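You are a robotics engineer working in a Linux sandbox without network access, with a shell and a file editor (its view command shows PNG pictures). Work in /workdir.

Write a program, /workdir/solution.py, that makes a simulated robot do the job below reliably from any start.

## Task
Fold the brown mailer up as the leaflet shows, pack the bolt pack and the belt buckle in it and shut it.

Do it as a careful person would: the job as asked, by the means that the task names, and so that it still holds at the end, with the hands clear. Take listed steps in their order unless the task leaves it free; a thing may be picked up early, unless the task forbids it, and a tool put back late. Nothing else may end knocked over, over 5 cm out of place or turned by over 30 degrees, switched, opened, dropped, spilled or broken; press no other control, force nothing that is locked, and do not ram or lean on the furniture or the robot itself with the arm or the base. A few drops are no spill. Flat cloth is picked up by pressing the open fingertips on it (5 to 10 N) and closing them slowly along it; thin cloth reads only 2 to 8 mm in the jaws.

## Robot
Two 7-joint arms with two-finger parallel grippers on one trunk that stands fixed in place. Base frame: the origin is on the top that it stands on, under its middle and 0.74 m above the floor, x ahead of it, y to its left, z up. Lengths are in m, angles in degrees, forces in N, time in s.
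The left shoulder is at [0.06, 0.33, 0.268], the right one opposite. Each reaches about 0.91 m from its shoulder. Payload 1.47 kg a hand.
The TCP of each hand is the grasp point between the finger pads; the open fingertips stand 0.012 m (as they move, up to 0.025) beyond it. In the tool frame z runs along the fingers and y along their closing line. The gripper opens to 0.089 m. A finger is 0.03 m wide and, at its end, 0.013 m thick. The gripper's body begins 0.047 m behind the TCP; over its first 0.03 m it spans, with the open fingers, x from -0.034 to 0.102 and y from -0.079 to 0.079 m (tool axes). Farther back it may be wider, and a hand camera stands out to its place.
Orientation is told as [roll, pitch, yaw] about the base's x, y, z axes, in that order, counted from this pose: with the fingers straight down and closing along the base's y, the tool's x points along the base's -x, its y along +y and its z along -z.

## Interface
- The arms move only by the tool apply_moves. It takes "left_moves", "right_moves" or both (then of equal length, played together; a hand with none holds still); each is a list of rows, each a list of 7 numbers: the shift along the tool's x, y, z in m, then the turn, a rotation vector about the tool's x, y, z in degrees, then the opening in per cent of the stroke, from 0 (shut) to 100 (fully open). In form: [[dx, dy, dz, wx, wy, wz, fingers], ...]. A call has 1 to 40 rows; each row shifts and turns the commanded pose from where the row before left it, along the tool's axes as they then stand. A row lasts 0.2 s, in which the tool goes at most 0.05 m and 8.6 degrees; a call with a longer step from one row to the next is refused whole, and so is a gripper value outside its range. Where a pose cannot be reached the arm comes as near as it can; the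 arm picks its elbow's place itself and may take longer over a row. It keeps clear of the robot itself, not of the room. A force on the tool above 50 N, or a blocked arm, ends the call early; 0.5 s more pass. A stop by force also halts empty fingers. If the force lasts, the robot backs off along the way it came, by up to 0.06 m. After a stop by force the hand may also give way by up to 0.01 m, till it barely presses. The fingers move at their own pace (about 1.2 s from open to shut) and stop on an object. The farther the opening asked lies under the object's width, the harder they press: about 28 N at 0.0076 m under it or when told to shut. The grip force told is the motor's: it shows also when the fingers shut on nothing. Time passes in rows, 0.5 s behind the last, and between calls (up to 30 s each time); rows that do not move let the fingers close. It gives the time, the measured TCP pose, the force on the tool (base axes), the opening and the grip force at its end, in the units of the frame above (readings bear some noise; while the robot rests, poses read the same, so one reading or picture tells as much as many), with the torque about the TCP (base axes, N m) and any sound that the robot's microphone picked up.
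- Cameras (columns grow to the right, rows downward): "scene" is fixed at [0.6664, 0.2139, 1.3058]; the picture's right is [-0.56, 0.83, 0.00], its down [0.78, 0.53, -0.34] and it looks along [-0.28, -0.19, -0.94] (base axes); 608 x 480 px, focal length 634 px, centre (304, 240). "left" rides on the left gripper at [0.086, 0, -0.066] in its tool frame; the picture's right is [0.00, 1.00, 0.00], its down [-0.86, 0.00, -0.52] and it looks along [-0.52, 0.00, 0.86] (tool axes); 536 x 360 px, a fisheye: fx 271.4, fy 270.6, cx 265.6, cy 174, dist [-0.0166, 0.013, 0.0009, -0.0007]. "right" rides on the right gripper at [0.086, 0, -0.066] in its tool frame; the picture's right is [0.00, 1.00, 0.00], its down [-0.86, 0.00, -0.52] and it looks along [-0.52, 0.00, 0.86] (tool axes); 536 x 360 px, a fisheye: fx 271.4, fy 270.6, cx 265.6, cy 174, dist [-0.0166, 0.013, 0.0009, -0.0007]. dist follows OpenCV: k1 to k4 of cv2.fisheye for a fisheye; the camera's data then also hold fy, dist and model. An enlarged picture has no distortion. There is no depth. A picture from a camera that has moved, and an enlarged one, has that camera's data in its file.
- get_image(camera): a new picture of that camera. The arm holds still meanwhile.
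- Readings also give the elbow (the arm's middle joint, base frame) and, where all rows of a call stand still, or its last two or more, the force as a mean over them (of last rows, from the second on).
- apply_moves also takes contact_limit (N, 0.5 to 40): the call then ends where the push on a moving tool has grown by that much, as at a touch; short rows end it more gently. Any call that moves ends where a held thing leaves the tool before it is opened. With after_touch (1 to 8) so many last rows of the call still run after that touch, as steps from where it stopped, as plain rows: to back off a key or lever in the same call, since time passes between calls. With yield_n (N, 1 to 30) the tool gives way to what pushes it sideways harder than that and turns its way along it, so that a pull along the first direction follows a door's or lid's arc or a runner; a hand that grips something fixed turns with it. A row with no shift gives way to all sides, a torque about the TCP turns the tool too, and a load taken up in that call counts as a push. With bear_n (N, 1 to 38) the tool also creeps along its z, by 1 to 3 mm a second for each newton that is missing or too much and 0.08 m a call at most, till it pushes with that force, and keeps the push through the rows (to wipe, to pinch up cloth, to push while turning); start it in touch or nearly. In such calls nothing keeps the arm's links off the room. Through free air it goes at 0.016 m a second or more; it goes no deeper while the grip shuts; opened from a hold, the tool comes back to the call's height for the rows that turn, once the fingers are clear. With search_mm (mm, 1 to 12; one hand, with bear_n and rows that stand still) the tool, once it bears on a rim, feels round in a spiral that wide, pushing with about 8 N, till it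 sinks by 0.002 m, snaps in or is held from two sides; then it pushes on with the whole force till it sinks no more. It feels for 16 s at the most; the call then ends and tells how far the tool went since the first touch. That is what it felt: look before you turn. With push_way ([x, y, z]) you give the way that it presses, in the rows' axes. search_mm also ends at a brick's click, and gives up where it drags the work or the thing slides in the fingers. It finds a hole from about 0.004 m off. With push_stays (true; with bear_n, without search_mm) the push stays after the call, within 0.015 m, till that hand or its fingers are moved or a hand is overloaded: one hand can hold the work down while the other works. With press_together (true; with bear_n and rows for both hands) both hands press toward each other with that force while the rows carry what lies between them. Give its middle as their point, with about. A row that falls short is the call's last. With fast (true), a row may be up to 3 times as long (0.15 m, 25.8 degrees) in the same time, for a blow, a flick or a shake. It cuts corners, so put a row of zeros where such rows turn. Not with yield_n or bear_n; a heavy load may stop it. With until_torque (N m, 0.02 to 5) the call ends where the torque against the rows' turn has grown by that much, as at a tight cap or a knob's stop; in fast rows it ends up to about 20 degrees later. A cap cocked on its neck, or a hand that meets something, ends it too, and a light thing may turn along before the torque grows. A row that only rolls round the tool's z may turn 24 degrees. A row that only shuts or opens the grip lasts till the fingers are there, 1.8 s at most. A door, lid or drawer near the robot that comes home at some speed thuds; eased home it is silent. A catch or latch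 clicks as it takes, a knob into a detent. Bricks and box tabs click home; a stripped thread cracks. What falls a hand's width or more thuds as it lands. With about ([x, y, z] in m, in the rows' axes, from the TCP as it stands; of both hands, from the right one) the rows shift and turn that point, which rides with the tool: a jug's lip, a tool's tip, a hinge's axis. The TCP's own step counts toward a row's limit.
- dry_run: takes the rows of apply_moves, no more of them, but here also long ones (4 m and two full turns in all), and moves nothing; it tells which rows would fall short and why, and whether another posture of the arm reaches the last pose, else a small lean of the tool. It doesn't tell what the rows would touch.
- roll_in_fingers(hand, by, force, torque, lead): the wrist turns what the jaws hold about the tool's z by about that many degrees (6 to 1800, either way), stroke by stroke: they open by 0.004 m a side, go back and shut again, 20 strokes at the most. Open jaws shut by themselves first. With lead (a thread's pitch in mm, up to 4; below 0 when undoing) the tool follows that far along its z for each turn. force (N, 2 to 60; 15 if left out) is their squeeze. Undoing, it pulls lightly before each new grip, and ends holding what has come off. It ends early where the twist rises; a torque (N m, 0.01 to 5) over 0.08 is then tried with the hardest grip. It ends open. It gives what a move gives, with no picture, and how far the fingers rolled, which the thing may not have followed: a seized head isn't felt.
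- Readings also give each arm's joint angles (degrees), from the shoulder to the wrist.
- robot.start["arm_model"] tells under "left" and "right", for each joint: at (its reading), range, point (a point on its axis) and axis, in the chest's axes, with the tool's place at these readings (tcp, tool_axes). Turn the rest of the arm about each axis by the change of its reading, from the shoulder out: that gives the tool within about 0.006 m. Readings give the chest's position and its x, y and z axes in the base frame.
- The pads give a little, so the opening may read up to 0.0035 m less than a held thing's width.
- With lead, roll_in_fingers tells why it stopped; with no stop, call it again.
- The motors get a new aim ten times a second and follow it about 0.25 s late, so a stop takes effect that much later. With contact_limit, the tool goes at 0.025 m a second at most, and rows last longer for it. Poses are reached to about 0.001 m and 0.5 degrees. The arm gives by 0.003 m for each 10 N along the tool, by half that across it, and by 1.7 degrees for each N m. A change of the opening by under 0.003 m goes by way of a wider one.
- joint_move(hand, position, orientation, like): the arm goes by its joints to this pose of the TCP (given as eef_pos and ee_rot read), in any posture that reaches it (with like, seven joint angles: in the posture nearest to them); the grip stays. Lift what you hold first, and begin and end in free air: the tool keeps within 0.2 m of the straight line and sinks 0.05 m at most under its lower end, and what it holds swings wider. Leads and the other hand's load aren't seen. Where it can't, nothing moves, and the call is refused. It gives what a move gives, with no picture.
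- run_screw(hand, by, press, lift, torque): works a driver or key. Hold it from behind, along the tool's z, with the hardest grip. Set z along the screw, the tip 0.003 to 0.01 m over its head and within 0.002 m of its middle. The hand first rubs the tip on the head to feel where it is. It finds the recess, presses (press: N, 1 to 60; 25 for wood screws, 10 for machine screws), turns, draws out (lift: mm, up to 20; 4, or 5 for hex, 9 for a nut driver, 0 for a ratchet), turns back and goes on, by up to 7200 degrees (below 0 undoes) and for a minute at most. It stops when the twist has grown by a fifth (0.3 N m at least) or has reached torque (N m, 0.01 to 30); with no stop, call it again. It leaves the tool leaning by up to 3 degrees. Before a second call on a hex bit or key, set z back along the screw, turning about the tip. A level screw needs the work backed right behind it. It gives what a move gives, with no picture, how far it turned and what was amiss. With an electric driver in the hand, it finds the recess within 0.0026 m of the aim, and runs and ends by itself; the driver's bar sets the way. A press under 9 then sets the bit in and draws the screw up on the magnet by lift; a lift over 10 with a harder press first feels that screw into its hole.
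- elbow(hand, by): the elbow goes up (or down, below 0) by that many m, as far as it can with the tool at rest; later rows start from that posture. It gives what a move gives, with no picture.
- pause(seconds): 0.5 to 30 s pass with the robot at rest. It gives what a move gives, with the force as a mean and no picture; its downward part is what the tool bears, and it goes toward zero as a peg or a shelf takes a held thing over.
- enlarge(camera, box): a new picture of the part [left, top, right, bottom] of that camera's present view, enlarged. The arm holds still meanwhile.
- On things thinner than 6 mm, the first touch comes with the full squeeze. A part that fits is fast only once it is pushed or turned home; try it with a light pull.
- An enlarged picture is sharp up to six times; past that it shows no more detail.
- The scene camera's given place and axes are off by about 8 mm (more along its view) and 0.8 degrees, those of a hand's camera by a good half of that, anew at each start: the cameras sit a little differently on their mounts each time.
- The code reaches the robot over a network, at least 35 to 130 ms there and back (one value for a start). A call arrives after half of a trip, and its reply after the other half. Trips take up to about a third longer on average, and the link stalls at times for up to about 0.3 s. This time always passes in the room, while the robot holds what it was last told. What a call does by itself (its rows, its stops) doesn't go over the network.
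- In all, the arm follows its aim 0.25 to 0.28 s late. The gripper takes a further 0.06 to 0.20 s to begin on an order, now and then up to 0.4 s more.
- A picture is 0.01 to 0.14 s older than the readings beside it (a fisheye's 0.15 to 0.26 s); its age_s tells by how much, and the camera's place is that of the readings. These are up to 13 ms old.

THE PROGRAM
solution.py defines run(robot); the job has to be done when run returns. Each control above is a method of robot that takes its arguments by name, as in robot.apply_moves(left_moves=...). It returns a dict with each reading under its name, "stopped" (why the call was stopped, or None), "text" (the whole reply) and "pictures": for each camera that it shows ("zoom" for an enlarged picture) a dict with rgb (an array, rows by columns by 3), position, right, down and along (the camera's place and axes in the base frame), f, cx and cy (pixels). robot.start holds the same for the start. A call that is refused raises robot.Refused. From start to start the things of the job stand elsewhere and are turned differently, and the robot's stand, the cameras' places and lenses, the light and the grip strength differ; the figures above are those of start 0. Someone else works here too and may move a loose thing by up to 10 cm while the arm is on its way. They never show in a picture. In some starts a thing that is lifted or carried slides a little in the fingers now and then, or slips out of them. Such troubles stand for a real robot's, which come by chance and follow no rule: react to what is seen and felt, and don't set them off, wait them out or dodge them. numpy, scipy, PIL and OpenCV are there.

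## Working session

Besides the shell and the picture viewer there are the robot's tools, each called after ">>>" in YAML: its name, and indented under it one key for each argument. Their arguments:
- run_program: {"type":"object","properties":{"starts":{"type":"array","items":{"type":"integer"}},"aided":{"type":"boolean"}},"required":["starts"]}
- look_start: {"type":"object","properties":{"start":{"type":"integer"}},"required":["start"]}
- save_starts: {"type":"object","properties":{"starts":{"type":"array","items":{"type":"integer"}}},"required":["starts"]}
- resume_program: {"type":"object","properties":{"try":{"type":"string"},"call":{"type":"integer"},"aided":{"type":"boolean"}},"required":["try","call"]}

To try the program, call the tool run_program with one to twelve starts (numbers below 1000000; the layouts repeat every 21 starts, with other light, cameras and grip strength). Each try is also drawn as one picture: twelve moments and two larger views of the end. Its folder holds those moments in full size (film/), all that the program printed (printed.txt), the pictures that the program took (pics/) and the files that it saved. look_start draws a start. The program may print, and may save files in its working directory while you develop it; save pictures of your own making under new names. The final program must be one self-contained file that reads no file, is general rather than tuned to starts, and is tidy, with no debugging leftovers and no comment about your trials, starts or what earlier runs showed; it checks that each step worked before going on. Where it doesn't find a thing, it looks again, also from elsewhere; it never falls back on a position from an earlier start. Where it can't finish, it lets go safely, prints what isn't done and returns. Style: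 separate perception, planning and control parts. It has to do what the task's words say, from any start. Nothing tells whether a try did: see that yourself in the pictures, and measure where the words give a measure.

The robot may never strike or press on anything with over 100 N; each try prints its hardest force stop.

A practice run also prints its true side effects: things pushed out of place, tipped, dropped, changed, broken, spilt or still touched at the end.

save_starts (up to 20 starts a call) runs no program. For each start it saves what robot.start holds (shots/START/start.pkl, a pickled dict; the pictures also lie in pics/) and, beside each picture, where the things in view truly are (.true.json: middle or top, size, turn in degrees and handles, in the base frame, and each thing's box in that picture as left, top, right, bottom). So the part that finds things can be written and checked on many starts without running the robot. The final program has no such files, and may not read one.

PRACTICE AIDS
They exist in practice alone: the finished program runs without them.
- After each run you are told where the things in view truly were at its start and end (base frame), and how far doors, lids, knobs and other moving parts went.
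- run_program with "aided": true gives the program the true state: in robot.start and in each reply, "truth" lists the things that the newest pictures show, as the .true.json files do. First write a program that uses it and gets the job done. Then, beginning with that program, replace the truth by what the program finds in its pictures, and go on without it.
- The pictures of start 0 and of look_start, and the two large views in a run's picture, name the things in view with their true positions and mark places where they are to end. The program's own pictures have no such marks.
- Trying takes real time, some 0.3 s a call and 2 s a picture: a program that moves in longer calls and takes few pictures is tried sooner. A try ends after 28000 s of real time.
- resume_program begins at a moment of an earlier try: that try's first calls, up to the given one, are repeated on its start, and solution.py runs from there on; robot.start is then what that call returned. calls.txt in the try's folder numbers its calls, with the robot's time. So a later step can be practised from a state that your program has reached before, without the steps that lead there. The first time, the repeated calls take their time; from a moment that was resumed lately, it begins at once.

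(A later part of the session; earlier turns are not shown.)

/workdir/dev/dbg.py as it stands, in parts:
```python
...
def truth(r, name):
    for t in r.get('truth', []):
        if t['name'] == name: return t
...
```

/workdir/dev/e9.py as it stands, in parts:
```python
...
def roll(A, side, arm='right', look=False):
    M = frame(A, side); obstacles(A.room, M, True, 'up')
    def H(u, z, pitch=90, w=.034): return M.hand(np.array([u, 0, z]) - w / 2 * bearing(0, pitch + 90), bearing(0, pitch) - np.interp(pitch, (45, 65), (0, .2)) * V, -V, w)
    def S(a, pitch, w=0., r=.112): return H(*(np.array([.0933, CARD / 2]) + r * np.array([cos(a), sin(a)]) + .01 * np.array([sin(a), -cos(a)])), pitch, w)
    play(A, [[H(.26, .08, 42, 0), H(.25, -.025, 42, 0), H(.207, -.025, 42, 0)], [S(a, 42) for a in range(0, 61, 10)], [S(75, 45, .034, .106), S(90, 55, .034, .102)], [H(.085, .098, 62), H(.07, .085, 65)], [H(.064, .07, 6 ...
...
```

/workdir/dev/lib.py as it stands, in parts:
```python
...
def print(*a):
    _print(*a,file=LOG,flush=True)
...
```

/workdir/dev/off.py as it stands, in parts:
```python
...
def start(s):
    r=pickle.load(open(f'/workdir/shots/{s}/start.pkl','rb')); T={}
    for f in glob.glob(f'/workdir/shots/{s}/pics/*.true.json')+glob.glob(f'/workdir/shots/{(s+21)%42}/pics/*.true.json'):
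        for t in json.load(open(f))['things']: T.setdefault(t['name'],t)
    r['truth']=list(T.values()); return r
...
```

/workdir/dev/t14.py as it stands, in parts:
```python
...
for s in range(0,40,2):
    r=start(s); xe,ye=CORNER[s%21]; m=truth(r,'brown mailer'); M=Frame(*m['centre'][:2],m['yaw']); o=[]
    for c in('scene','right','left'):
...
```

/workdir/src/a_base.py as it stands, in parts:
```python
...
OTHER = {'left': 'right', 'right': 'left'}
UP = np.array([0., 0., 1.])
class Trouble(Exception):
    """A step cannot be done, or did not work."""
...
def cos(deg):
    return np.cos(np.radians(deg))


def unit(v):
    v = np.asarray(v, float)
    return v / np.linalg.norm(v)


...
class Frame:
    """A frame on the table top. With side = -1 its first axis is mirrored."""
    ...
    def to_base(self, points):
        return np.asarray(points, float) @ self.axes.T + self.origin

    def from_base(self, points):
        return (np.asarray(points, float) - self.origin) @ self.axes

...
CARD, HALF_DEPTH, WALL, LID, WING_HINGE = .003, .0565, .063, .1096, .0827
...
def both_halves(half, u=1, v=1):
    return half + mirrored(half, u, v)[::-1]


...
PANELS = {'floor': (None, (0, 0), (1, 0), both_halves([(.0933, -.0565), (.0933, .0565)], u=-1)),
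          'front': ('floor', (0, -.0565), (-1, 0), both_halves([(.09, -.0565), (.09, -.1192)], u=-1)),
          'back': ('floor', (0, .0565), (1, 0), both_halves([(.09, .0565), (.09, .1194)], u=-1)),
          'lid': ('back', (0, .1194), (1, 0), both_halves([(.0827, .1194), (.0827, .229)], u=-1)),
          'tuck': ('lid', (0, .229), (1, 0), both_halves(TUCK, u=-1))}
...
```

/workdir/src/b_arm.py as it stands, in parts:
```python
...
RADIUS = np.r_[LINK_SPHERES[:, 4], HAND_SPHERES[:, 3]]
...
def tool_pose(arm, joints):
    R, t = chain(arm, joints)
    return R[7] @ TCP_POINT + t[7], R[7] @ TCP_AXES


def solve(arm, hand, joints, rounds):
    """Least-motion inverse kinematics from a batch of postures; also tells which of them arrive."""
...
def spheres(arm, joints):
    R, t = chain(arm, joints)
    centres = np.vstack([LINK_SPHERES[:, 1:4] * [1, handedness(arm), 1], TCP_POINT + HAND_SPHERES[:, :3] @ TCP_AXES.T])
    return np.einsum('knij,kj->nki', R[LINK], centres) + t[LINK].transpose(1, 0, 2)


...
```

View /workdir/pics/a.png

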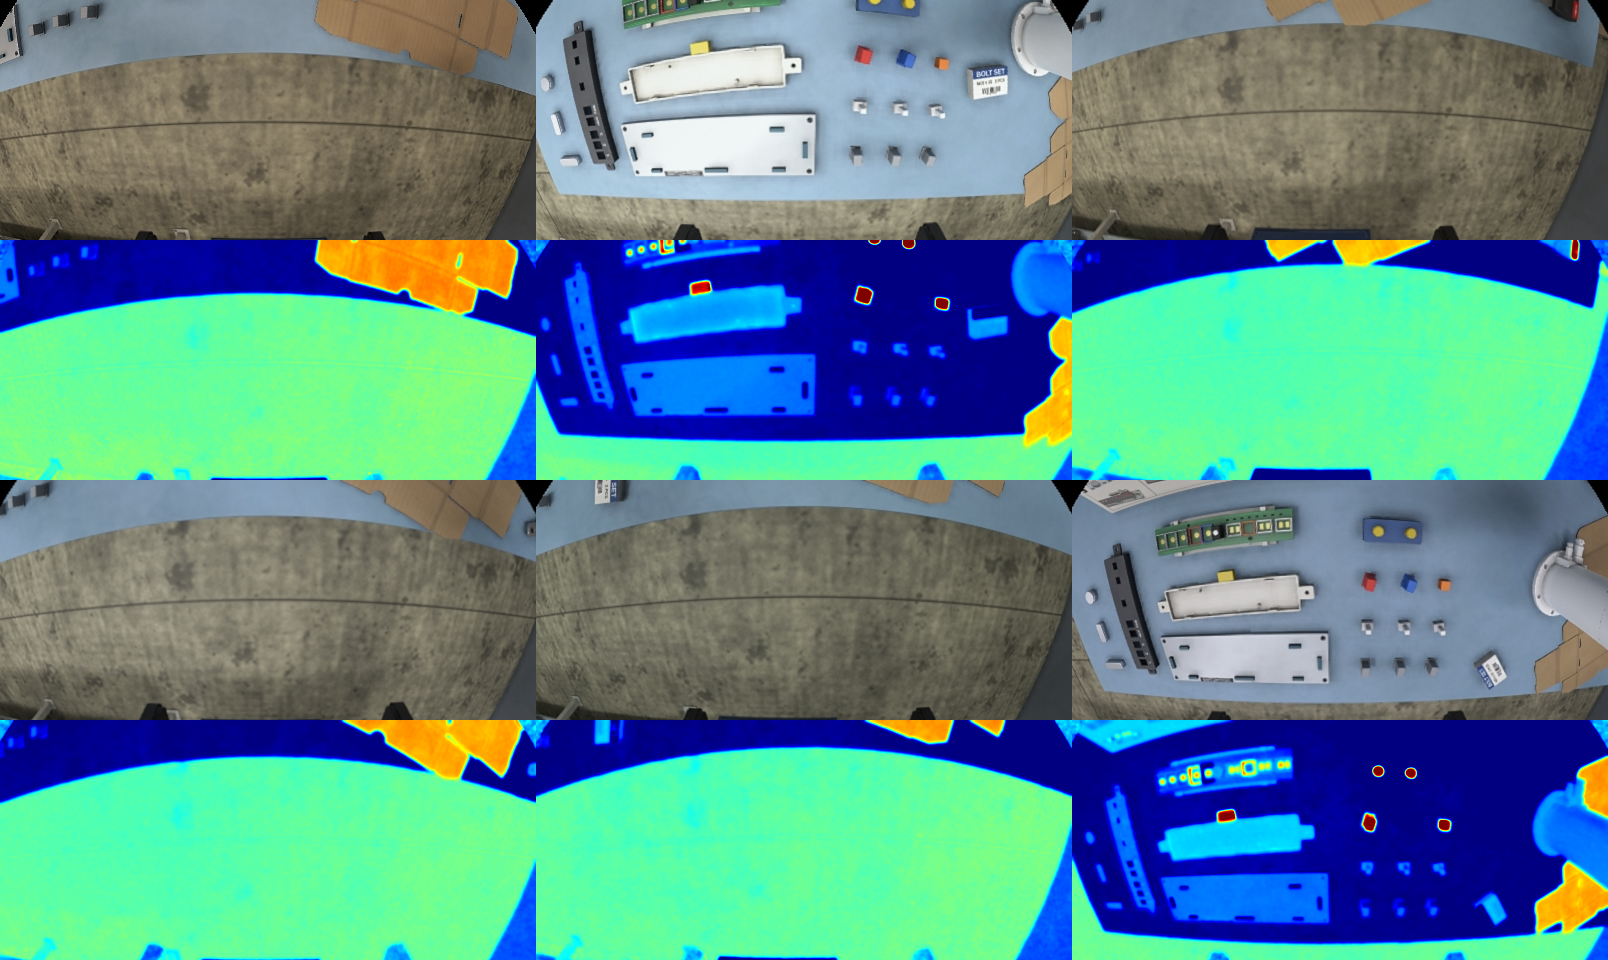

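```bash
cd /workdir && export OMP_NUM_THREADS=1 OPENBLAS_NUM_THREADS=1; cat > dev/t17.py <<'E'
exec(open('/workdir/dev/off.py').read())
from PIL import Image
def proj(p,X):
    d=(X-p['position'])@np.array([p['right'],p['down'],p['along']]).T; r=np.hypot(d[...,0],d[...,1]); a=np.arctan2(r,d[...,2])
    s=a*np.polyval([*p['dist'][::-1],1],a*a)/r if p.get('model') else 1/d[...,2]
    return d[...,:2]*s[...,None]*p['f']+[p['cx'],p['cy']]
out=Image.new('RGB',(1680,960)); n=0
g=np.stack(np.meshgrid(np.arange(560)/4000-.07,.04-np.arange(320)/4000),-1)
for name,z,lim in(('belt buckle',.022,6),('bolt pack',.017,9)):
  for s in range(40):
    r=start(s); t=truth(r,name)
    for c in('left','right'):
        p=r['pictures'][c]
        if not t: continue
        F=Frame(*t['centre'][:2],t['yaw']); q=proj(p,F.to_base(np.dstack([g,np.full(g.shape[:2],z)]))).astype(np.float32)
        if q.min()>-10 and q[...,1].max()<260 and q[...,0].max()<536 and n<lim and s%21 not in(12,16,17,20):
            im=cv2.remap(p['rgb'],q[...,0],q[...,1],cv2.INTER_CUBIC); im[::40,::4]=255; im[::4,::40]=255
            out.paste(Image.fromarray(im),(n%3*560,n//3*320)); n+=1; print(s,c,np.round(F.from_base(p['position']),3))
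out.save('/workdir/pics/a.png')
E
python dev/t17.py
```

```text
4 left [ 0.209 -0.19   0.381]
19 right [-0.024 -0.395  0.361]
34 right [-0.39   0.152  0.392]
35 left [0.336 0.237 0.422]
1 right [0.395 0.032 0.408]
3 right [0.389 0.04  0.353]
4 right [-0.256  0.122  0.36 ]
5 right [-0.278  0.235  0.323]
6 right [-0.018  0.405  0.306]
```

View /workdir/pics/a.png

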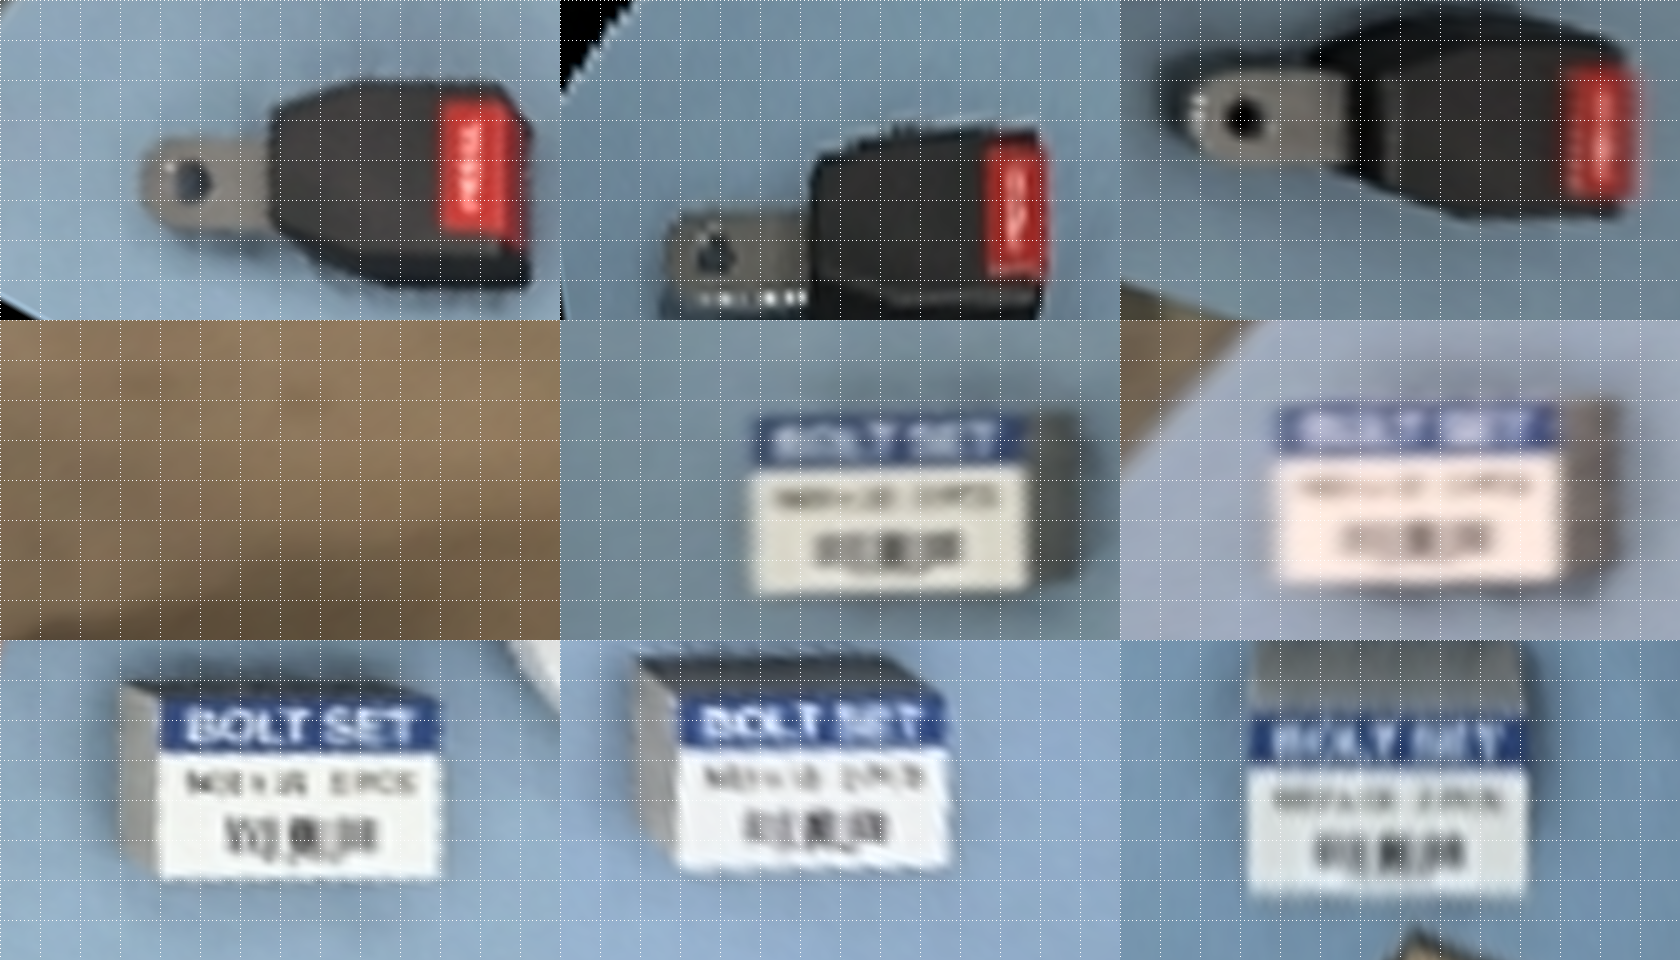

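```bash
cd /workdir && cat > src/c_see.py <<'E'


# ====================================================================== perception: pictures

class Picture:
    """A picture of a hand camera, read as maps of colours: 1 for yes, -1 for no, 0 where the robot hides the view.

    `mount` is the camera's own error (shift and turn in its axes), which all its pictures share."""

    def __init__(self, data, mount, robot_spheres):
        self.place, self.mount = np.array(data['position'], float), mount
        self.axes = Rotation.from_matrix(np.array([data['right'], data['down'], data['along']]).T).as_matrix()
        self.focal, self.centre = np.array([data['f'], data['fy']]), np.array([data['cx'], data['cy']])
        self.lens = [*data['dist'][::-1], 1]
        smooth = cv2.GaussianBlur(data['rgb'].astype(np.float32), (0, 0), .8) + 8
        self.maps = {'clear': self.unhidden(smooth, *robot_spheres)}
        # Colours are told relative to the light blue table, which takes out the camera's cast and exposure.
        colour = np.log(np.dstack([smooth[..., [0, 2]] / smooth[..., 1:2], smooth.mean(2)]))
        table = np.stack(np.meshgrid(np.arange(.02, .31, .004), np.arange(-.5, .39, .004), [0.]), -1).reshape(-1, 3)
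        pixels = self.project(table)
        column, row = pixels[self.read('clear', pixels) > .99].astype(int).T
        bluish = colour[row, column][colour[row, column, 1] - colour[row, column, 0] > .08]
        if len(bluish) < 100:
            raise Trouble('the table is not in view')
        reddish, blue, light = (colour - np.median(bluish, 0)).transpose(2, 0, 1)
        warmth = (reddish - blue) / 2
        is_table = np.minimum((.08 - np.hypot(reddish, blue) / 1.41) / .04, (light + .85) / .2)
        is_card = np.minimum((.1 - np.abs(warmth - .395)) / .03, (light + 1.9) / .2)
        maps = dict(table=is_table, card=is_card, ground=np.maximum(is_table, is_card), red=(reddish - .65) / .1,
                    blue=(-.08 - warmth) / .04, dark=np.minimum((-.6 - light) / .2, (.28 - warmth) / .03),
                    white=np.minimum((.08 - np.abs(warmth - .14)) / .03, (light + .7) / .2))
        self.maps.update({name: np.clip(value, -1, 1) * self.maps['clear'] for name, value in maps.items()})
        self.maps.update(warmth=np.clip(warmth, 0, .42) / .2, thing=-self.maps['ground'], other=-self.maps['card'])

    def unhidden(self, image, centres, radii):
        rows, columns = image.shape[:2]
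        off = (np.dstack(np.meshgrid(np.arange(1.5, columns, 4), np.arange(1.5, rows, 4))) - self.centre) / self.focal
        angle = np.linalg.norm(off, axis=2, keepdims=True)
        rays = np.dstack([off * np.sinc(angle / np.pi), np.cos(angle)]) @ self.axes.T
        reach = np.linalg.norm(centres - self.place, axis=1)
        far = reach > radii + .025
        hidden = (rays @ (centres - self.place)[far].T > np.sqrt(reach[far] ** 2 - radii[far] ** 2)).any(2)
        clear = cv2.resize((~hidden).astype(np.uint8), (columns, rows), interpolation=cv2.INTER_NEAREST)
        return cv2.erode(clear * (angle.repeat(4, 0).repeat(4, 1)[:rows, :columns, 0] < 1.08), np.ones((5, 5)),
                         borderValue=0).astype(np.float32)

    @property
    def eye(self):
        return self.place + self.axes @ self.mount[:3]

    def project(self, points):
        d = (points - self.eye) @ (self.axes @ Rotation.from_rotvec(self.mount[3:]).as_matrix())
        off = np.hypot(d[..., 0], d[..., 1]) + 1e-12
        angle = np.minimum(np.arctan2(off, d[..., 2]), 1.5)
        return d[..., :2] * (angle * np.polyval(self.lens, angle ** 2) / off)[..., None] * self.focal + self.centre

    def read(self, name, pixels):
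        return ndimage.map_coordinates(self.maps[name], np.moveaxis(pixels[..., ::-1], -1, 0), order=1)

    def at(self, name, points):
        return self.read(name, self.project(points))


# ====================================================================== perception: shapes

class Slab:
    """A convex prism with sample points: `fill` on its middle plane and `rim` (point, tangent, outward) on its edges."""

    def __init__(self, outline, low, high, pitch):
        corners = np.array(outline, float)
        corners = corners[cv2.convexHull(corners.astype(np.float32), returnPoints=False)[:, 0]]
        self.normals, self.offsets, rim = [UP, -UP], [high, -low], []
        for a, b in zip(corners, np.roll(corners, -1, 0)):
            along = unit(np.r_[b - a, 0])
            out, n = np.cross(along, UP), int(np.linalg.norm(b - a) / pitch + .7)
            self.normals.append(out)
            self.offsets.append(out[:2] @ a)
            rim += [(np.r_[a + (b - a) * (i + .5) / n, z], along, out + up * UP)
                    for i in range(n) for z, up in ((low, -1), (high, 1))]
            rim += [(np.r_[p, z], UP, out + way * along) for p, way in ((a, -1), (b, 1))
                    for z in np.arange(low + pitch, high - pitch / 2, 2 * pitch)]
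        self.normals, self.offsets, self.rim = np.array(self.normals), np.array(self.offsets), np.array(rim)
        grid = np.stack(np.meshgrid(*(np.arange(a + pitch / 2, b, 1.6 * pitch) for a, b in zip(corners.min(0), corners.max(0))),
                                    [(low + high) / 2]), -1).reshape(-1, 3)
        self.fill = grid[(grid @ self.normals.T < self.offsets).all(1)]

    def crossed(self, eye, points):
        """Which lines of sight pass through the slab."""
        with np.errstate(divide='ignore', invalid='ignore'):
            rate = (points - eye) @ self.normals.T
            depth = (self.offsets - self.normals @ eye) / rate
        return np.where(rate < 0, depth, 0).max(1) < np.where(rate >= 0, depth, np.inf).min(1)


class Body:
    """Slabs that are placed by `values`: x, y, yaw and whatever else moves."""

    @property
    def frame(self):
        return Frame(*self.values[:3])

    def put(self, frame):
        self.values[:3] = frame.x, frame.y, frame.yaw

    def rim(self):
        return np.concatenate([slab.rim @ R.T + np.outer((1, 0, 0), t) for slab, (R, t) in zip(self.slabs, self.placements())])

    def covers(self, eye, points, but=()):
        return np.any([slab.crossed((eye - t) @ R, (points - t) @ R)
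                       for i, (slab, (R, t)) in enumerate(zip(self.slabs, self.placements())) if i not in but], 0)

    def surround(self, eye, gap):
        """Points just outside of the body's silhouette."""
        rim = self.rim()[::3]
        points = rim[:, 0] + gap * rim[:, 2]
        return points[~self.covers(eye, points) & ~self.covers(eye, rim[:, 0] + .0003 * rim[:, 2])]


class Mailer(Body):
    name, contrast, inside, outside = 'mailer', 'warmth', 'card', 'other'
    slabs = [Slab(panel[3], -CARD / 2, CARD / 2, .006) for panel in PANELS.values()]
    keys = list(PANELS)

    def __init__(self):
        self.values = np.zeros(3 + len(PANELS))

    def slot(self, key):
        return 3 + self.keys.index(key)

    def __getitem__(self, key):
        return float(self.values[self.slot(key)])

    def __setitem__(self, key, angle):
        self.values[self.slot(key)] = angle

    def placements(self):
        placed = {None: (self.frame.axes, self.frame.origin + CARD / 2 * UP)}
        creases = np.array([(*panel[2], 0) for panel in PANELS.values()]) * np.radians(self.values[3:, None])
        for (key, (parent, point, _, _)), fold in zip(PANELS.items(), Rotation.from_rotvec(creases).as_matrix()):
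            (R, t), point = placed[parent], np.array([*point, 0])
            placed[key] = R @ fold, t + R @ (point - fold @ point)
        return list(placed.values())[1:]

    def fill(self, indices):
        placed = self.placements()
        return [self.slabs[i].fill @ placed[i][0].T + placed[i][1] for i in indices]

    def pattern(self, eye):
        return [('card', np.concatenate(self.fill(range(len(self.slabs))))[::7]), ('other', self.surround(eye, .012)[::2])]

    def branch(self, key):
        """The indices of a panel and of all that hang on it."""
        return [self.keys.index(key)] + [i for child, panel in PANELS.items() if panel[0] == key for i in self.branch(child)]


class Item(Body):
    """A thing to be packed. It is gripped across its width at `grip` along its length."""
    contrast, inside, outside = 'thing', 'thing', 'ground'

    def __init__(self, name, size, grip, slabs, marks):
        self.name, self.size, self.grip, self.slabs, self.marks = name, size, grip, slabs, marks
        self.values, self.level = np.zeros(3), 0.

    def placements(self):
        return [(self.frame.axes, self.frame.origin + self.level * UP)] * len(self.slabs)

    def pattern(self, eye):
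        top = [self.level + self.size[2]]
        return [(colour, self.frame.to_base(np.stack(np.meshgrid(np.linspace(*u, 6), np.linspace(*v, 4), top), -1).reshape(-1, 3)))
                for colour, u, v in self.marks] + [('ground', self.surround(eye, .008)[::2])]


def bolt_pack():
    return Item('bolt pack', (.07, .045, .017), 0, [Slab(both_halves([(.035, -.0225), (.035, .0225)], u=-1), 0, .017, .003)],
                [('white', (-.031, .031), (-.02, .005)), ('blue', (-.031, .031), (.012, .02))])


def belt_buckle():
    body = both_halves([(-.0125, .0145), (-.003, .019), (.013, .023), (.049, .023)], v=-1)
    tongue = both_halves([(-.049, .004), (-.046, .009), (-.04, .012), (-.012, .012)], v=-1)
    return Item('belt buckle', (.098, .046, .022), .025, [Slab(body, .001, .021, .003), Slab(tongue, .0095, .0125, .003)],
                [('dark', (-.004, .026), (-.013, .013)), ('red', (.035, .045), (-.014, .014))])


# ====================================================================== perception: finding and fitting

def search(body, picture, xs, ys, yaws):
    """Puts the body where its pattern of colours suits the picture best, and tells how well: 1 at the most."""
    body.values[:2] = np.mean(xs), np.mean(ys)
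    places = np.stack(np.meshgrid(xs, ys, [0.]), -1).reshape(-1, 1, 3)
    best = (-np.inf,)
    for yaw in yaws:
        body.values[2] = yaw
        score = np.mean([picture.at(colour, points - body.frame.origin + places).mean(1)
                         for colour, points in body.pattern(picture.eye)], 0)
        best = max(best, (score.max(), *places[score.argmax(), 0, :2], yaw))
    body.values[:3] = best[1:]
    return best[0]


def swing_to_fit(mailer, picture, key):
    """Turns one fold to where its panels cover the most of the card that no other panel explains."""
    expected, branch, scores = mailer[key], mailer.branch(key), {}
    for angle in expected + np.arange(-120, 121, 6):
        if -60 <= angle <= 135:
            mailer[key] = angle
            parts, placed = mailer.fill(branch), mailer.placements()
            points = np.concatenate(parts)
            facing = np.concatenate([np.abs((p - picture.eye) @ placed[i][0][:, 2]) / np.linalg.norm(p - picture.eye, axis=1)
                                     for i, p in zip(branch, parts)])
            alone = ~mailer.covers(picture.eye, points, branch)
            scores[angle] = (facing * alone) @ picture.at('card', points) - .03 * abs(angle - expected)
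    mailer[key] = max(scores, key=scores.get)


def match_edges(body, picture, reach):
    """For the rim points on the silhouette: their indices, their normals, the nearest edges in the picture, and which have one."""
    rim = body.rim()
    here = picture.project(rim[:, 0])
    index = np.flatnonzero(~body.covers(picture.eye, rim[:, 0] + .0002 * rim[:, 2]) & (picture.read('clear', here) > .99))
    rim, here = rim[index], here[index]
    normal = (picture.project(rim[:, 0] + .001 * rim[:, 1]) - here) @ [[0, 1], [-1, 0]]
    normal /= np.linalg.norm(normal, axis=1, keepdims=True)
    normal *= np.sign(((picture.project(rim[:, 0] + .001 * rim[:, 2]) - here) * normal).sum(1, keepdims=True))
    steps = np.arange(-reach, reach + .1, .5)

    def profile(name, shift):
        return picture.read(name, here[:, None] + (steps + shift)[:, None] * normal[:, None])
    drop = profile(body.contrast, -1.5) - profile(body.contrast, 1.5)
    drop *= (profile(body.inside, -3) > 0) & (profile(body.outside, 3) > 0)
    peak = (drop / (1 + (steps / reach) ** 2)).argmax(1)
    weight = np.clip(drop - .6 * drop[np.arange(len(peak)), peak, None], 0, None) * (np.abs(steps - steps[peak, None]) < 2.6)
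    offset = weight @ steps / (weight.sum(1) + 1e-9)
    return index, normal, here + offset[:, None] * normal, drop.max(1) > .2


def fit(body, pictures, folds=(), mount=None):
    """Fits the body's place, the named folds and, if given, the camera's mount to the edges in the pictures.

    Tells which share of the silhouette is borne out in the worst picture; 0 if the place stays uncertain."""
    unknowns = [(body.values, i, spread) for i, spread in enumerate((.02, .02, 10))]
    unknowns += [(body.values, body.slot(key), 4) for key in folds]
    unknowns += [(mount, i, .003 if i < 3 else .005) for i in range(6) if mount is not None]
    moved = np.zeros(len(unknowns))

    def misses():
        points = body.rim()[:, 0]
        return [((edge - picture.project(points[index])) * normal).sum(1) + 99 * ~found
                for picture, (index, normal, edge, found) in zip(pictures, matches)]
    for reach in (16, 12, 8, 5, 4, 3, 3):
        matches = [match_edges(body, picture, reach) for picture in pictures]
        miss, slopes = np.concatenate(misses()), []
        for values, i, spread in unknowns:
            values[i] += spread / 100
            slopes.append(100 * (miss - np.concatenate(misses())))
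            values[i] -= spread / 100
        J, step = np.array(slopes).T, np.zeros(len(unknowns))
        for _ in range(6):
            weight = (miss < 50) / (1 + ((miss - J @ step) / (reach / 4)) ** 2) ** 2
            firmness = J.T * weight @ J + np.eye(len(unknowns))
            step = np.linalg.solve(firmness, J.T * weight @ miss - moved)
        moved += step
        for (values, i, spread), change in zip(unknowns, step):
            values[i] += spread * change
    if (np.sqrt(np.diag(np.linalg.inv(firmness))[:3]) > (.05, .05, .12)).any():
        return 0.
    return min((np.abs(miss) < 1.5).sum() / max(len(miss), 50) for miss in misses())


def table_edge(pictures, axis, others):
    """Where the table ends along the base's x or y, from lines of samples at `others` on the other axis."""
    steps = np.arange(.2, .7, .001)
    points = np.zeros((len(steps), len(others), 3))
    points[..., axis], points[..., 1 - axis] = steps[:, None], others
    drops = np.zeros(len(steps))
    for picture in pictures:
        if picture.eye[axis] < .3:
            table, clear = picture.at('table', points), picture.at('clear', points) > .99
            drops[6:-6] += ((table[:-12] - table[12:]) * (clear[:-12] & clear[12:])).sum(1)
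    if drops.max() < .2 * len(others):
        raise Trouble("the table's edge is not found")
    near = np.abs(steps - steps[drops.argmax()]) < .012
    return float(np.average(steps[near], weights=np.clip(drops[near] - drops.max() / 2, 0, None)))
E
cat >> src/b_arm.py <<'E'


def robot_spheres(reading):
    """Spheres that cover both arms and their fingers, as the readings tell them."""
    centres, radii = [], []
    for arm in OTHER:
        joints, half = reading[arm + '_joint angles'], reading[arm + '_gripper_width'] / 2 + .008
        (p,), (R,) = tool_pose(arm, joints)
        centres += [spheres(arm, joints)[0], p + np.array([(0, y, z) for y in (-half, half) for z in (.008, -.02)]) @ R.T]
        radii += [RADIUS + .004, np.full(4, .021)]
    return np.concatenate(centres), np.concatenate(radii)
E
cat > dev/viz.py <<'E'
from PIL import Image,ImageDraw
def overlay(p,rgb,bodies,k=1.5,crop=None,label=''):
    im=cv2.resize((rgb*(.55+.45*p.maps['clear'][...,None])).astype(np.uint8),None,fx=k,fy=k,interpolation=cv2.INTER_CUBIC)
    for b in bodies:
        idx,n,e,f=match_edges(b,p,3); q=p.project(b.rim()[idx,0]); ok=f&(np.abs(((e-q)*n).sum(1))<1.5)
        for a,o in zip(q,ok): cv2.circle(im,tuple(np.round(((a+.5)*k-.5)*16).astype(int)),14,(0,255,0) if o else (255,0,0),-1,cv2.LINE_AA,4)
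    I=Image.fromarray(im)
    if crop: I=I.crop([int(c*k) for c in crop])
    ImageDraw.Draw(I).text((4,4),label,fill=(255,255,0)); return I
def sheet(L,cols):
    w,h=L[0].size; out=Image.new('RGB',(w*cols,h*-(-len(L)//cols)))
    for i,I in enumerate(L): out.paste(I,(i%cols*w,i//cols*h))
    out.save('/workdir/pics/a.png')
E
cat > dev/t18.py <<'E'
exec(open('/workdir/dev/off.py').read()); exec(open('/workdir/dev/viz.py').read()); import time
L=[]
for s in range(40):
    r=start(s); m=truth(r,'brown mailer')
    print(s,np.round(r['left_eef_pos'],2),np.round(r['right_eef_pos'],2),end=' ')
    for c in('left','right'):
        try: p=Picture(r['pictures'][c],np.zeros(6),robot_spheres(r))
        except Trouble: continue
        M=Mailer(); M.put(Frame(*m['centre'][:2],m['yaw'])); n=len(match_edges(M,p,3)[0])
        if n>70:
            t=time.time(); sc=search(M,p,np.arange(.08,.36,.015),np.arange(-.25,.25,.015),range(0,360,8)); t1=time.time(); v=M.values[:3].copy(); q=fit(M,[p])
            print(c,n,'%.2f %.2f'%(sc,q),np.round(v-[*m['centre'][:2],m['yaw']],3),np.round(M.values[:3]-[*m['centre'][:2],m['yaw']],4),'%.1f %.1f'%(t1-t,time.time()-t1),end=' ')
            if len(L)<6: L.append(overlay(p,r['pictures'][c]['rgb'],[M],label=str(s)))
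    print()
sheet(L,2)
E
export OMP_NUM_THREADS=1 OPENBLAS_NUM_THREADS=1; python dev/t18.py
```

```text
0 [0.41 0.22 0.28] [ 0.44 -0.16  0.23] left 200 0.32 0.73 [-0.003 -0.009  5.   ] [-0.0061 -0.0059  0.0956] 0.9 0.1 right 135 0.28 0.00 [ 0.027 -0.009 13.   ] [ 0.028  -0.0254 14.5038] 0.9 0.1 
1 [ 0.39 -0.03  0.34] [ 0.07 -0.73  0.34] left 104 0.23 0.82 [0.009 0.025 4.   ] [-0.005  -0.002   0.3871] 1.1 0.1 right 185 0.36 0.00 [ -0.066  -0.005 124.   ] [ -0.0686   0.0055 119.3387] 0.9 0.1 
2 [0.52 0.09 0.26] [ 0.42 -0.27  0.31] right 141 0.33 0.85 [ 0.02 -0.01  5.  ] [ 0.0033 -0.0103 -0.4732] 1.0 0.1 
3 [ 0.55 -0.01  0.25] [ 0.07 -0.73  0.29] right 96 0.38 0.86 [ 0.003 -0.044  9.   ] [-0.0059  0.0014  0.4715] 1.1 0.1 
4 [0.39 0.05 0.32] [ 0.18 -0.71  0.29] left 181 0.39 0.81 [-0.002  0.005 -2.   ] [ 0.0011 -0.0029 -0.2756] 0.9 0.1 right 111 0.32 0.00 [ 0.013 -0.04   6.   ] [-0.0026  0.0073 -0.4657] 0.8 0.1 
5 [0.46 0.05 0.21] [ 0.16 -0.72  0.26] right 88 0.27 0.00 [-0.062 -0.048 69.   ] [-0.0597 -0.0416 70.4296] 0.8 0.1 
6 [ 0.46 -0.08  0.29] [ 0.07 -0.73  0.24] right 87 0.36 0.00 [ 0.007 -0.029  9.   ] [ 0.0026 -0.0001  0.3469] 1.0 0.1 
7 [0.38 0.09 0.34] [ 0.56 -0.36  0.24] left 117 0.33 0.00 [ 0.029  0.073 33.   ] [ 0.0399  0.0539 29.6914] 0.9 0.1 
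8 [0.38 0.09 0.31] [ 0.35 -0.17  0.34] left 111 0.30 0.10 [ 0.033  0.08  36.   ] [ 0.032   0.0617 30.4195] 0.9 0.1 
9 [0.42 0.49 0.3 ] [0.46 0.02 0.34] right 76 0.20 0.00 [-0.001 -0.018 82.   ] [-0.0084 -0.0251 83.0837] 1.0 0.1 
10 [0.52 0.1  0.24] [ 0.18 -0.71  0.26] right 78 0.29 0.00 [-0.035 -0.078 31.   ] [-0.0088 -0.0708 34.4767] 1.0 0.1 
11 [0.38 0.26 0.3 ] [ 0.45 -0.09  0.23] left 178 0.39 0.12 [0.037 0.007 9.   ] [ 0.0324 -0.0107 10.4019] 1.0 0.1 right 82 0.25 0.00 [ -0.008   0.067 137.   ] [ -0.0061   0.0579 141.7212] 0.8 0.1 
12 [0.26 0.81 0.33] [0.39 0.03 0.33] right 137 0.30 0.82 [ 0.002 -0.023  1.   ] [ 0.0016 -0.0052  0.0948] 1.1 0.1 
13 [0.41 0.22 0.33] [ 0.44 -0.14  0.28] left 141 0.32 0.00 [ 0.035  0.012 10.   ] [ 0.0393  0.0227 11.0998] 1.0 0.1 right 85 0.25 0.00 [  0.005   0.087 114.   ] [ -0.0213   0.0964 112.0601] 0.8 0.1 
14 [0.44 0.43 0.29] [ 0.39 -0.04  0.28] right 157 0.33 0.78 [-0.001  0.018  1.   ] [0.0028 0.0031 0.1613] 0.9 0.1 
15 [0.44 0.14 0.29] [ 0.42 -0.2   0.3 ] left 105 0.30 0.81 [0.017 0.017 1.   ] [ 0.0046 -0.0006 -0.5837] 1.1 0.1 right 122 0.33 0.00 [  0.032   0.092 113.   ] [  0.0067   0.0962 111.3168] 0.9 0.1 
16 [0.17 0.71 0.32] [ 0.5  -0.06  0.27] 
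17 [0.3  0.79 0.35] [0.46 0.02 0.29] left 78 0.23 0.00 [ -0.01    0.024 173.   ] [  0.004   -0.0067 180.4647] 1.0 0.1 
18 [0.37 0.13 0.3 ] [ 0.55 -0.35  0.27] left 128 0.33 0.00 [ 0.048  0.007 10.   ] [ 0.0536  0.0119 10.6431] 0.9 0.1 
19 [0.35 0.3  0.34] [ 0.39 -0.04  0.29] left 168 0.38 0.13 [ 0.023  0.012 10.   ] [ 0.0263 -0.007  12.4289] 1.1 0.1 right 153 0.32 0.88 [0.008 0.012 2.   ] [ 0.0035 -0.0079 -0.5435] 0.8 0.1 
20 [0.12 0.73 0.39] [ 0.5  -0.01  0.27] left 186 0.41 0.68 [0.014 0.016 9.   ] [-0.0083 -0.0009 -0.8985] 1.0 0.1 
21 [0.4  0.22 0.26] [ 0.43 -0.18  0.27] left 191 0.34 0.49 [ 0.012  0.036 -3.   ] [ 0.0017  0.0143 -0.1268] 0.8 0.1 right 134 0.33 0.78 [ 0.012 -0.009  5.   ] [-0.0007 -0.0022  0.0554] 1.0 0.1 
22 [ 0.52 -0.03  0.28] [ 0.07 -0.73  0.31] right 161 0.35 0.00 [ -0.051  -0.005 116.   ] [ -0.039    0.0513 107.4454] 1.0 0.1 
23 [0.44 0.13 0.25] [ 0.42 -0.29  0.31] left 92 0.24 0.66 [ 0.005  0.02  -3.   ] [0.0022 0.0127 0.2225] 0.9 0.1 right 145 0.32 0.73 [0.005 0.005 5.   ] [-0.0045  0.0131 -0.255 ] 1.0 0.1 
24 [ 0.46 -0.01  0.31] [ 0.07 -0.73  0.32] right 107 0.44 0.89 [ 0.003 -0.044  9.   ] [-0.0013  0.0009  0.6765] 0.9 0.1 
25 [0.48 0.1  0.29] [ 0.18 -0.71  0.23] 
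26 [0.46 0.04 0.27] [ 0.16 -0.72  0.3 ] left 103 0.22 0.00 [ -0.002   0.057 101.   ] [-0.0018  0.0675 99.7193] 0.8 0.1 right 121 0.30 0.62 [ 0.013 -0.063 -3.   ] [ 0.0033 -0.0121  0.7596] 0.8 0.1 
27 [ 0.46 -0.02  0.24] [ 0.07 -0.73  0.32] right 112 0.43 0.58 [-0.008 -0.044  9.   ] [-0.0107 -0.0229  0.2386] 1.0 0.1 
28 [0.46 0.08 0.25] [ 0.41 -0.22  0.32] right 100 0.28 0.00 [ 0.029  0.073 41.   ] [ 0.0348  0.0451 39.5926] 0.9 0.1 
29 [0.36 0.14 0.33] [ 0.47 -0.33  0.27] left 144 0.33 0.11 [ -0.012   0.095 116.   ] [  0.0001   0.0995 114.4402] 0.9 0.1 
30 [0.38 0.33 0.32] [0.52 0.01 0.27] left 128 0.35 0.00 [  0.044  -0.003 -14.   ] [  0.034    0.0143 -11.144 ] 1.1 0.1 
31 [0.38 0.08 0.34] [ 0.4  -0.23  0.34] left 186 0.38 0.16 [ 0.025 -0.048 -9.   ] [  0.0165  -0.0164 -11.4059] 1.2 0.1 right 195 0.36 0.72 [-0.005 -0.003 -1.   ] [-0.0002 -0.0009  0.0968] 0.9 0.1 
32 [0.37 0.28 0.31] [ 0.39 -0.06  0.33] left 207 0.44 0.78 [0.007 0.007 1.   ] [0.0017 0.0014 0.0379] 1.1 0.1 right 170 0.36 0.00 [ 0.037  0.007 17.   ] [ 0.029  -0.009  14.4461] 0.9 0.1 
33 [0.26 0.81 0.28] [ 0.52 -0.    0.27] 
34 [0.41 0.21 0.25] [ 0.38 -0.09  0.33] left 127 0.28 0.11 [ 0.035  0.012 10.   ] [ 0.0367 -0.0128 12.7403] 0.9 0.1 right 167 0.35 0.00 [ 0.035  0.027 10.   ] [ 0.0403  0.031  12.1738] 1.0 0.1 
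35 [0.13 0.72 0.36] [0.46 0.01 0.33] 
36 [0.43 0.17 0.29] [ 0.43 -0.27  0.34] left 129 0.32 0.00 [0.047 0.002 9.   ] [ 0.0487  0.0098 10.8984] 1.3 0.1 right 118 0.33 0.77 [0.017 0.017 1.   ] [-0.0009 -0.0046 -0.6622] 1.2 0.1 
37 [0.21 0.82 0.3 ] [ 0.39 -0.04  0.32] right 186 0.33 0.08 [  0.018  -0.069 -26.   ] [  0.0189  -0.0626 -26.8693] 1.0 0.1 
38 [0.29 0.79 0.27] [ 0.46 -0.04  0.24] 
39 [0.37 0.13 0.33] [ 0.38 -0.27  0.32] left 131 0.31 0.00 [  0.018   0.097 106.   ] [ 0.032   0.1018 92.9172] 1.2 0.1 right 121 0.33 0.35 [  0.003   0.052 162.   ] [ -0.0035   0.0033 179.5605] 0.9 0.1 
```

View /workdir/pics/a.png

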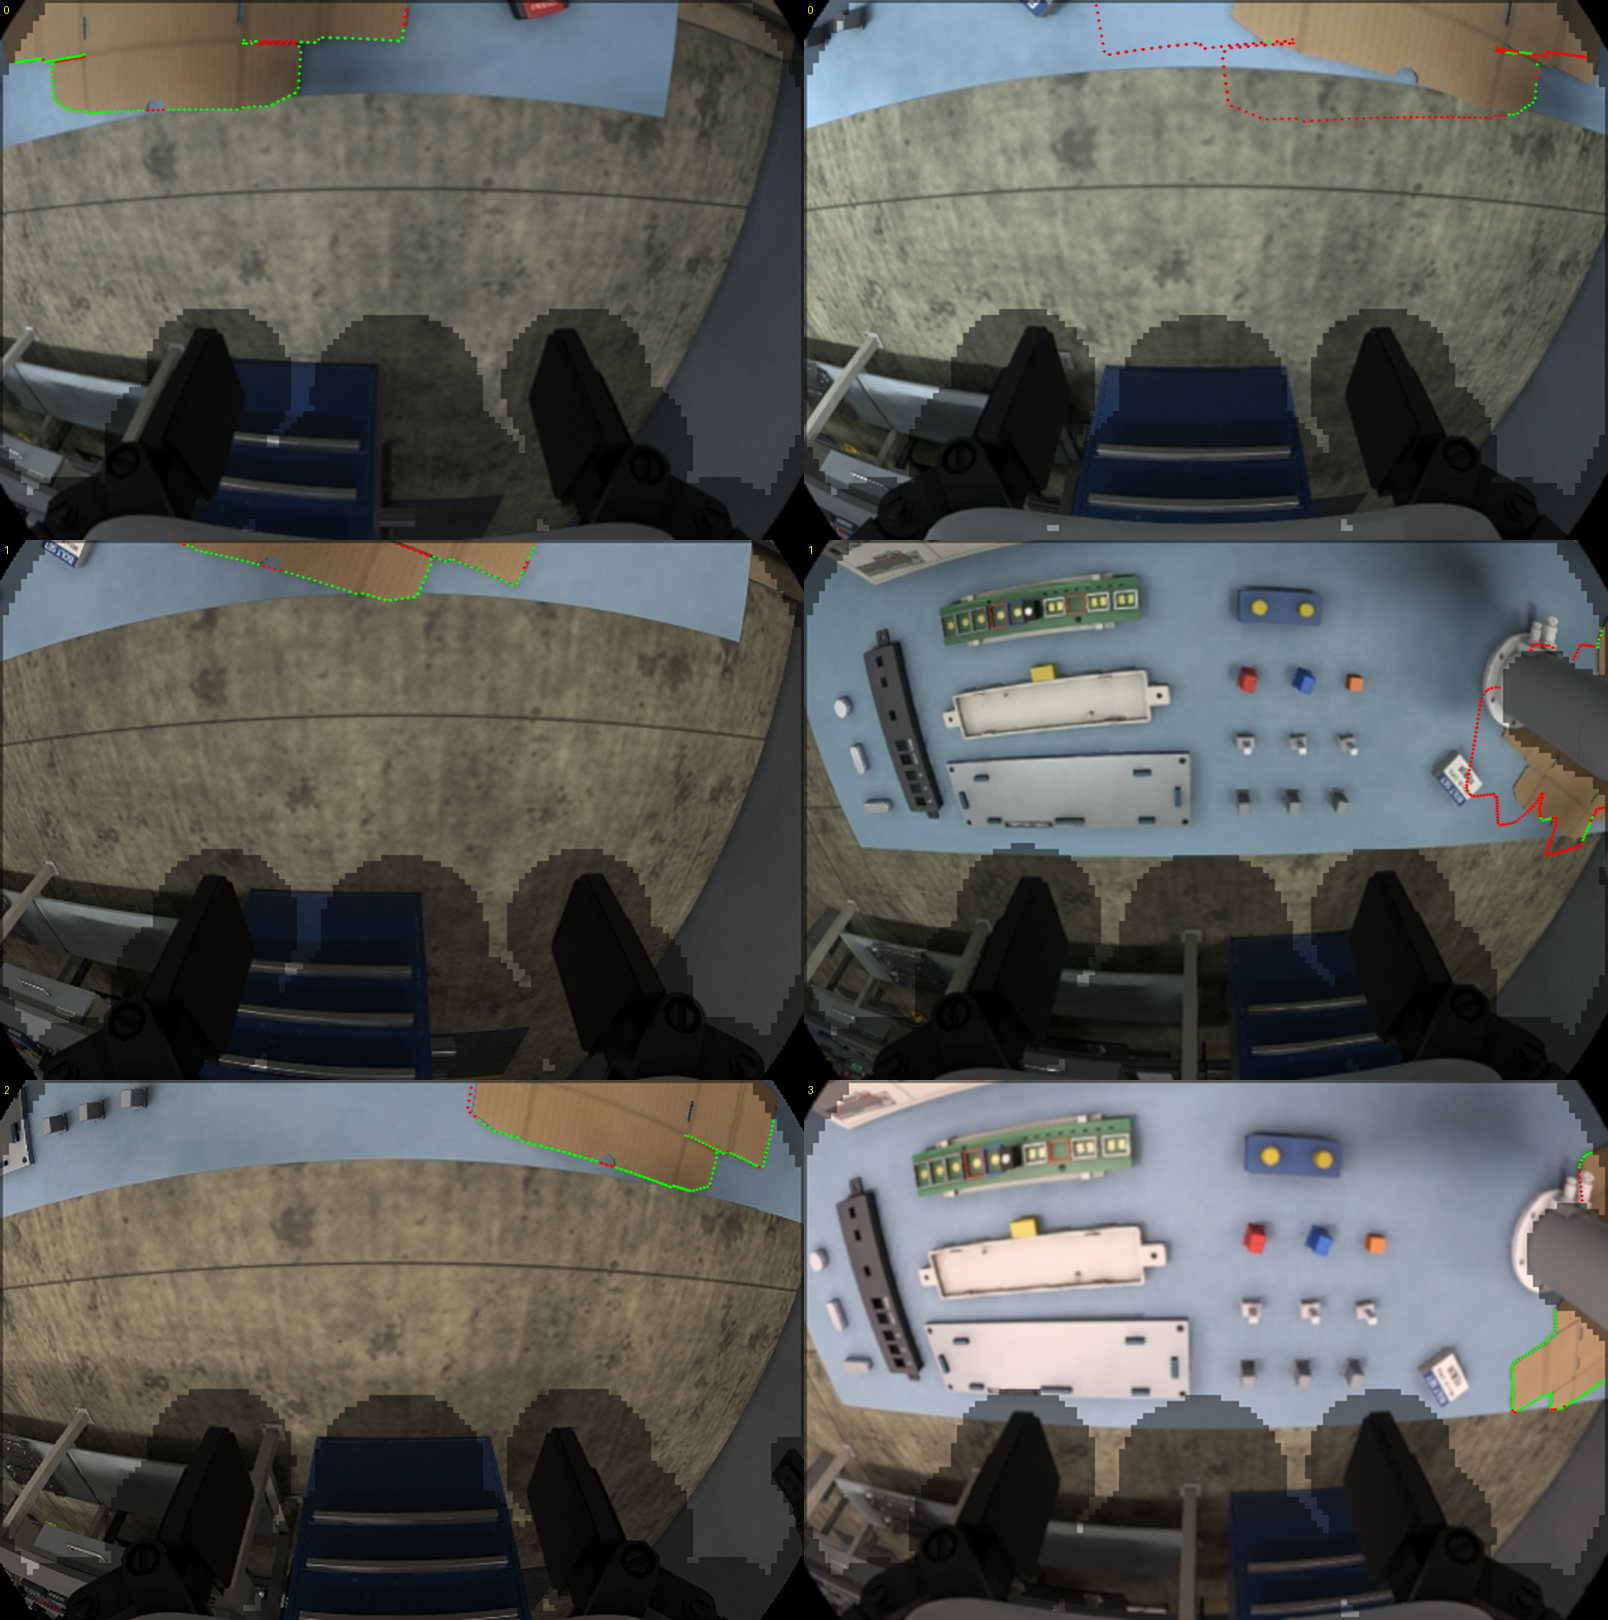

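```bash
cd /workdir && export OMP_NUM_THREADS=1 OPENBLAS_NUM_THREADS=1; time python dev/t12.py A "[(.08,y,-60) for y in (-.07,-.04,-.01,.02)]" "[(.37,.44),(.37,.54)]"; python dev/t12.py B "[(.085,y,147) for y in (-.085,-.055,-.025,.005)]" "[(.37,.44),(.37,.54)]";  python dev/t12.py C "[(.08,y,-60) for y in (-.07,-.04,-.01,.02)]" "[(.37,.44),(.37,.54)]"
```

```text
(0.08, -0.07, -60) (0.37, 0.44) L21 back39 fe31 be24 roll22
(0.08, -0.07, -60) (0.37, 0.54) L40 back39 fe31 be24 roll22
(0.08, -0.04, -60) (0.37, 0.44) L25 back39 fe31 be24 roll23
(0.08, -0.04, -60) (0.37, 0.54) L37 back39 fe31 be24 roll23
(0.08, -0.01, -60) (0.37, 0.44) L19 back39 fe31 be24 roll28
(0.08, -0.01, -60) (0.37, 0.54) L37 back39 fe31 be24 roll28
(0.08, 0.02, -60) (0.37, 0.44) L14 back39 fe31 be24 roll28
(0.08, 0.02, -60) (0.37, 0.54) L24 back39 fe31 be24 roll28
(0.085, -0.085, 147) (0.37, 0.44) L40 fe40 be22 roll28 tuck40 wing40 sq40
(0.085, -0.085, 147) (0.37, 0.54) L40 fe40 be22 roll28 tuck40 wing39 sq40
(0.085, -0.055, 147) (0.37, 0.44) L33 fe40 be22 roll28 tuck40 wing40 sq40
(0.085, -0.055, 147) (0.37, 0.54) L38 fe40 be22 roll28 tuck40 wing40 sq40
(0.085, -0.025, 147) (0.37, 0.44) L25 fe40 be22 roll28 tuck40 wing40 sq40
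(0.085, -0.025, 147) (0.37, 0.54) L25 fe40 be22 roll28 tuck40 wing40 sq40
(0.085, 0.005, 147) (0.37, 0.44) L12 fe40 be22 roll28 tuck40 wing40 sq40
(0.085, 0.005, 147) (0.37, 0.54) L12 fe40 be22 roll28 tuck40 wing40 sq40
(0.08, -0.07, -60) (0.37, 0.44) L33 wing37 all36 shut40
(0.08, -0.07, -60) (0.37, 0.54) L40 wing37 all36 shut40
(0.08, -0.04, -60) (0.37, 0.44) L30 wing37 all36 shut40
(0.08, -0.04, -60) (0.37, 0.54) L40 wing37 all36 shut40
(0.08, -0.01, -60) (0.37, 0.44) L24 wing37 all37 shut40
(0.08, -0.01, -60) (0.37, 0.54) L40 wing33 all37 shut40
(0.08, 0.02, -60) (0.37, 0.44) L21 wing40 all38 shut40
(0.08, 0.02, -60) (0.37, 0.54) L30 wing40 all38 shut40
real	0m5.721s
user	0m8.610s
sys	0m1.551s
```

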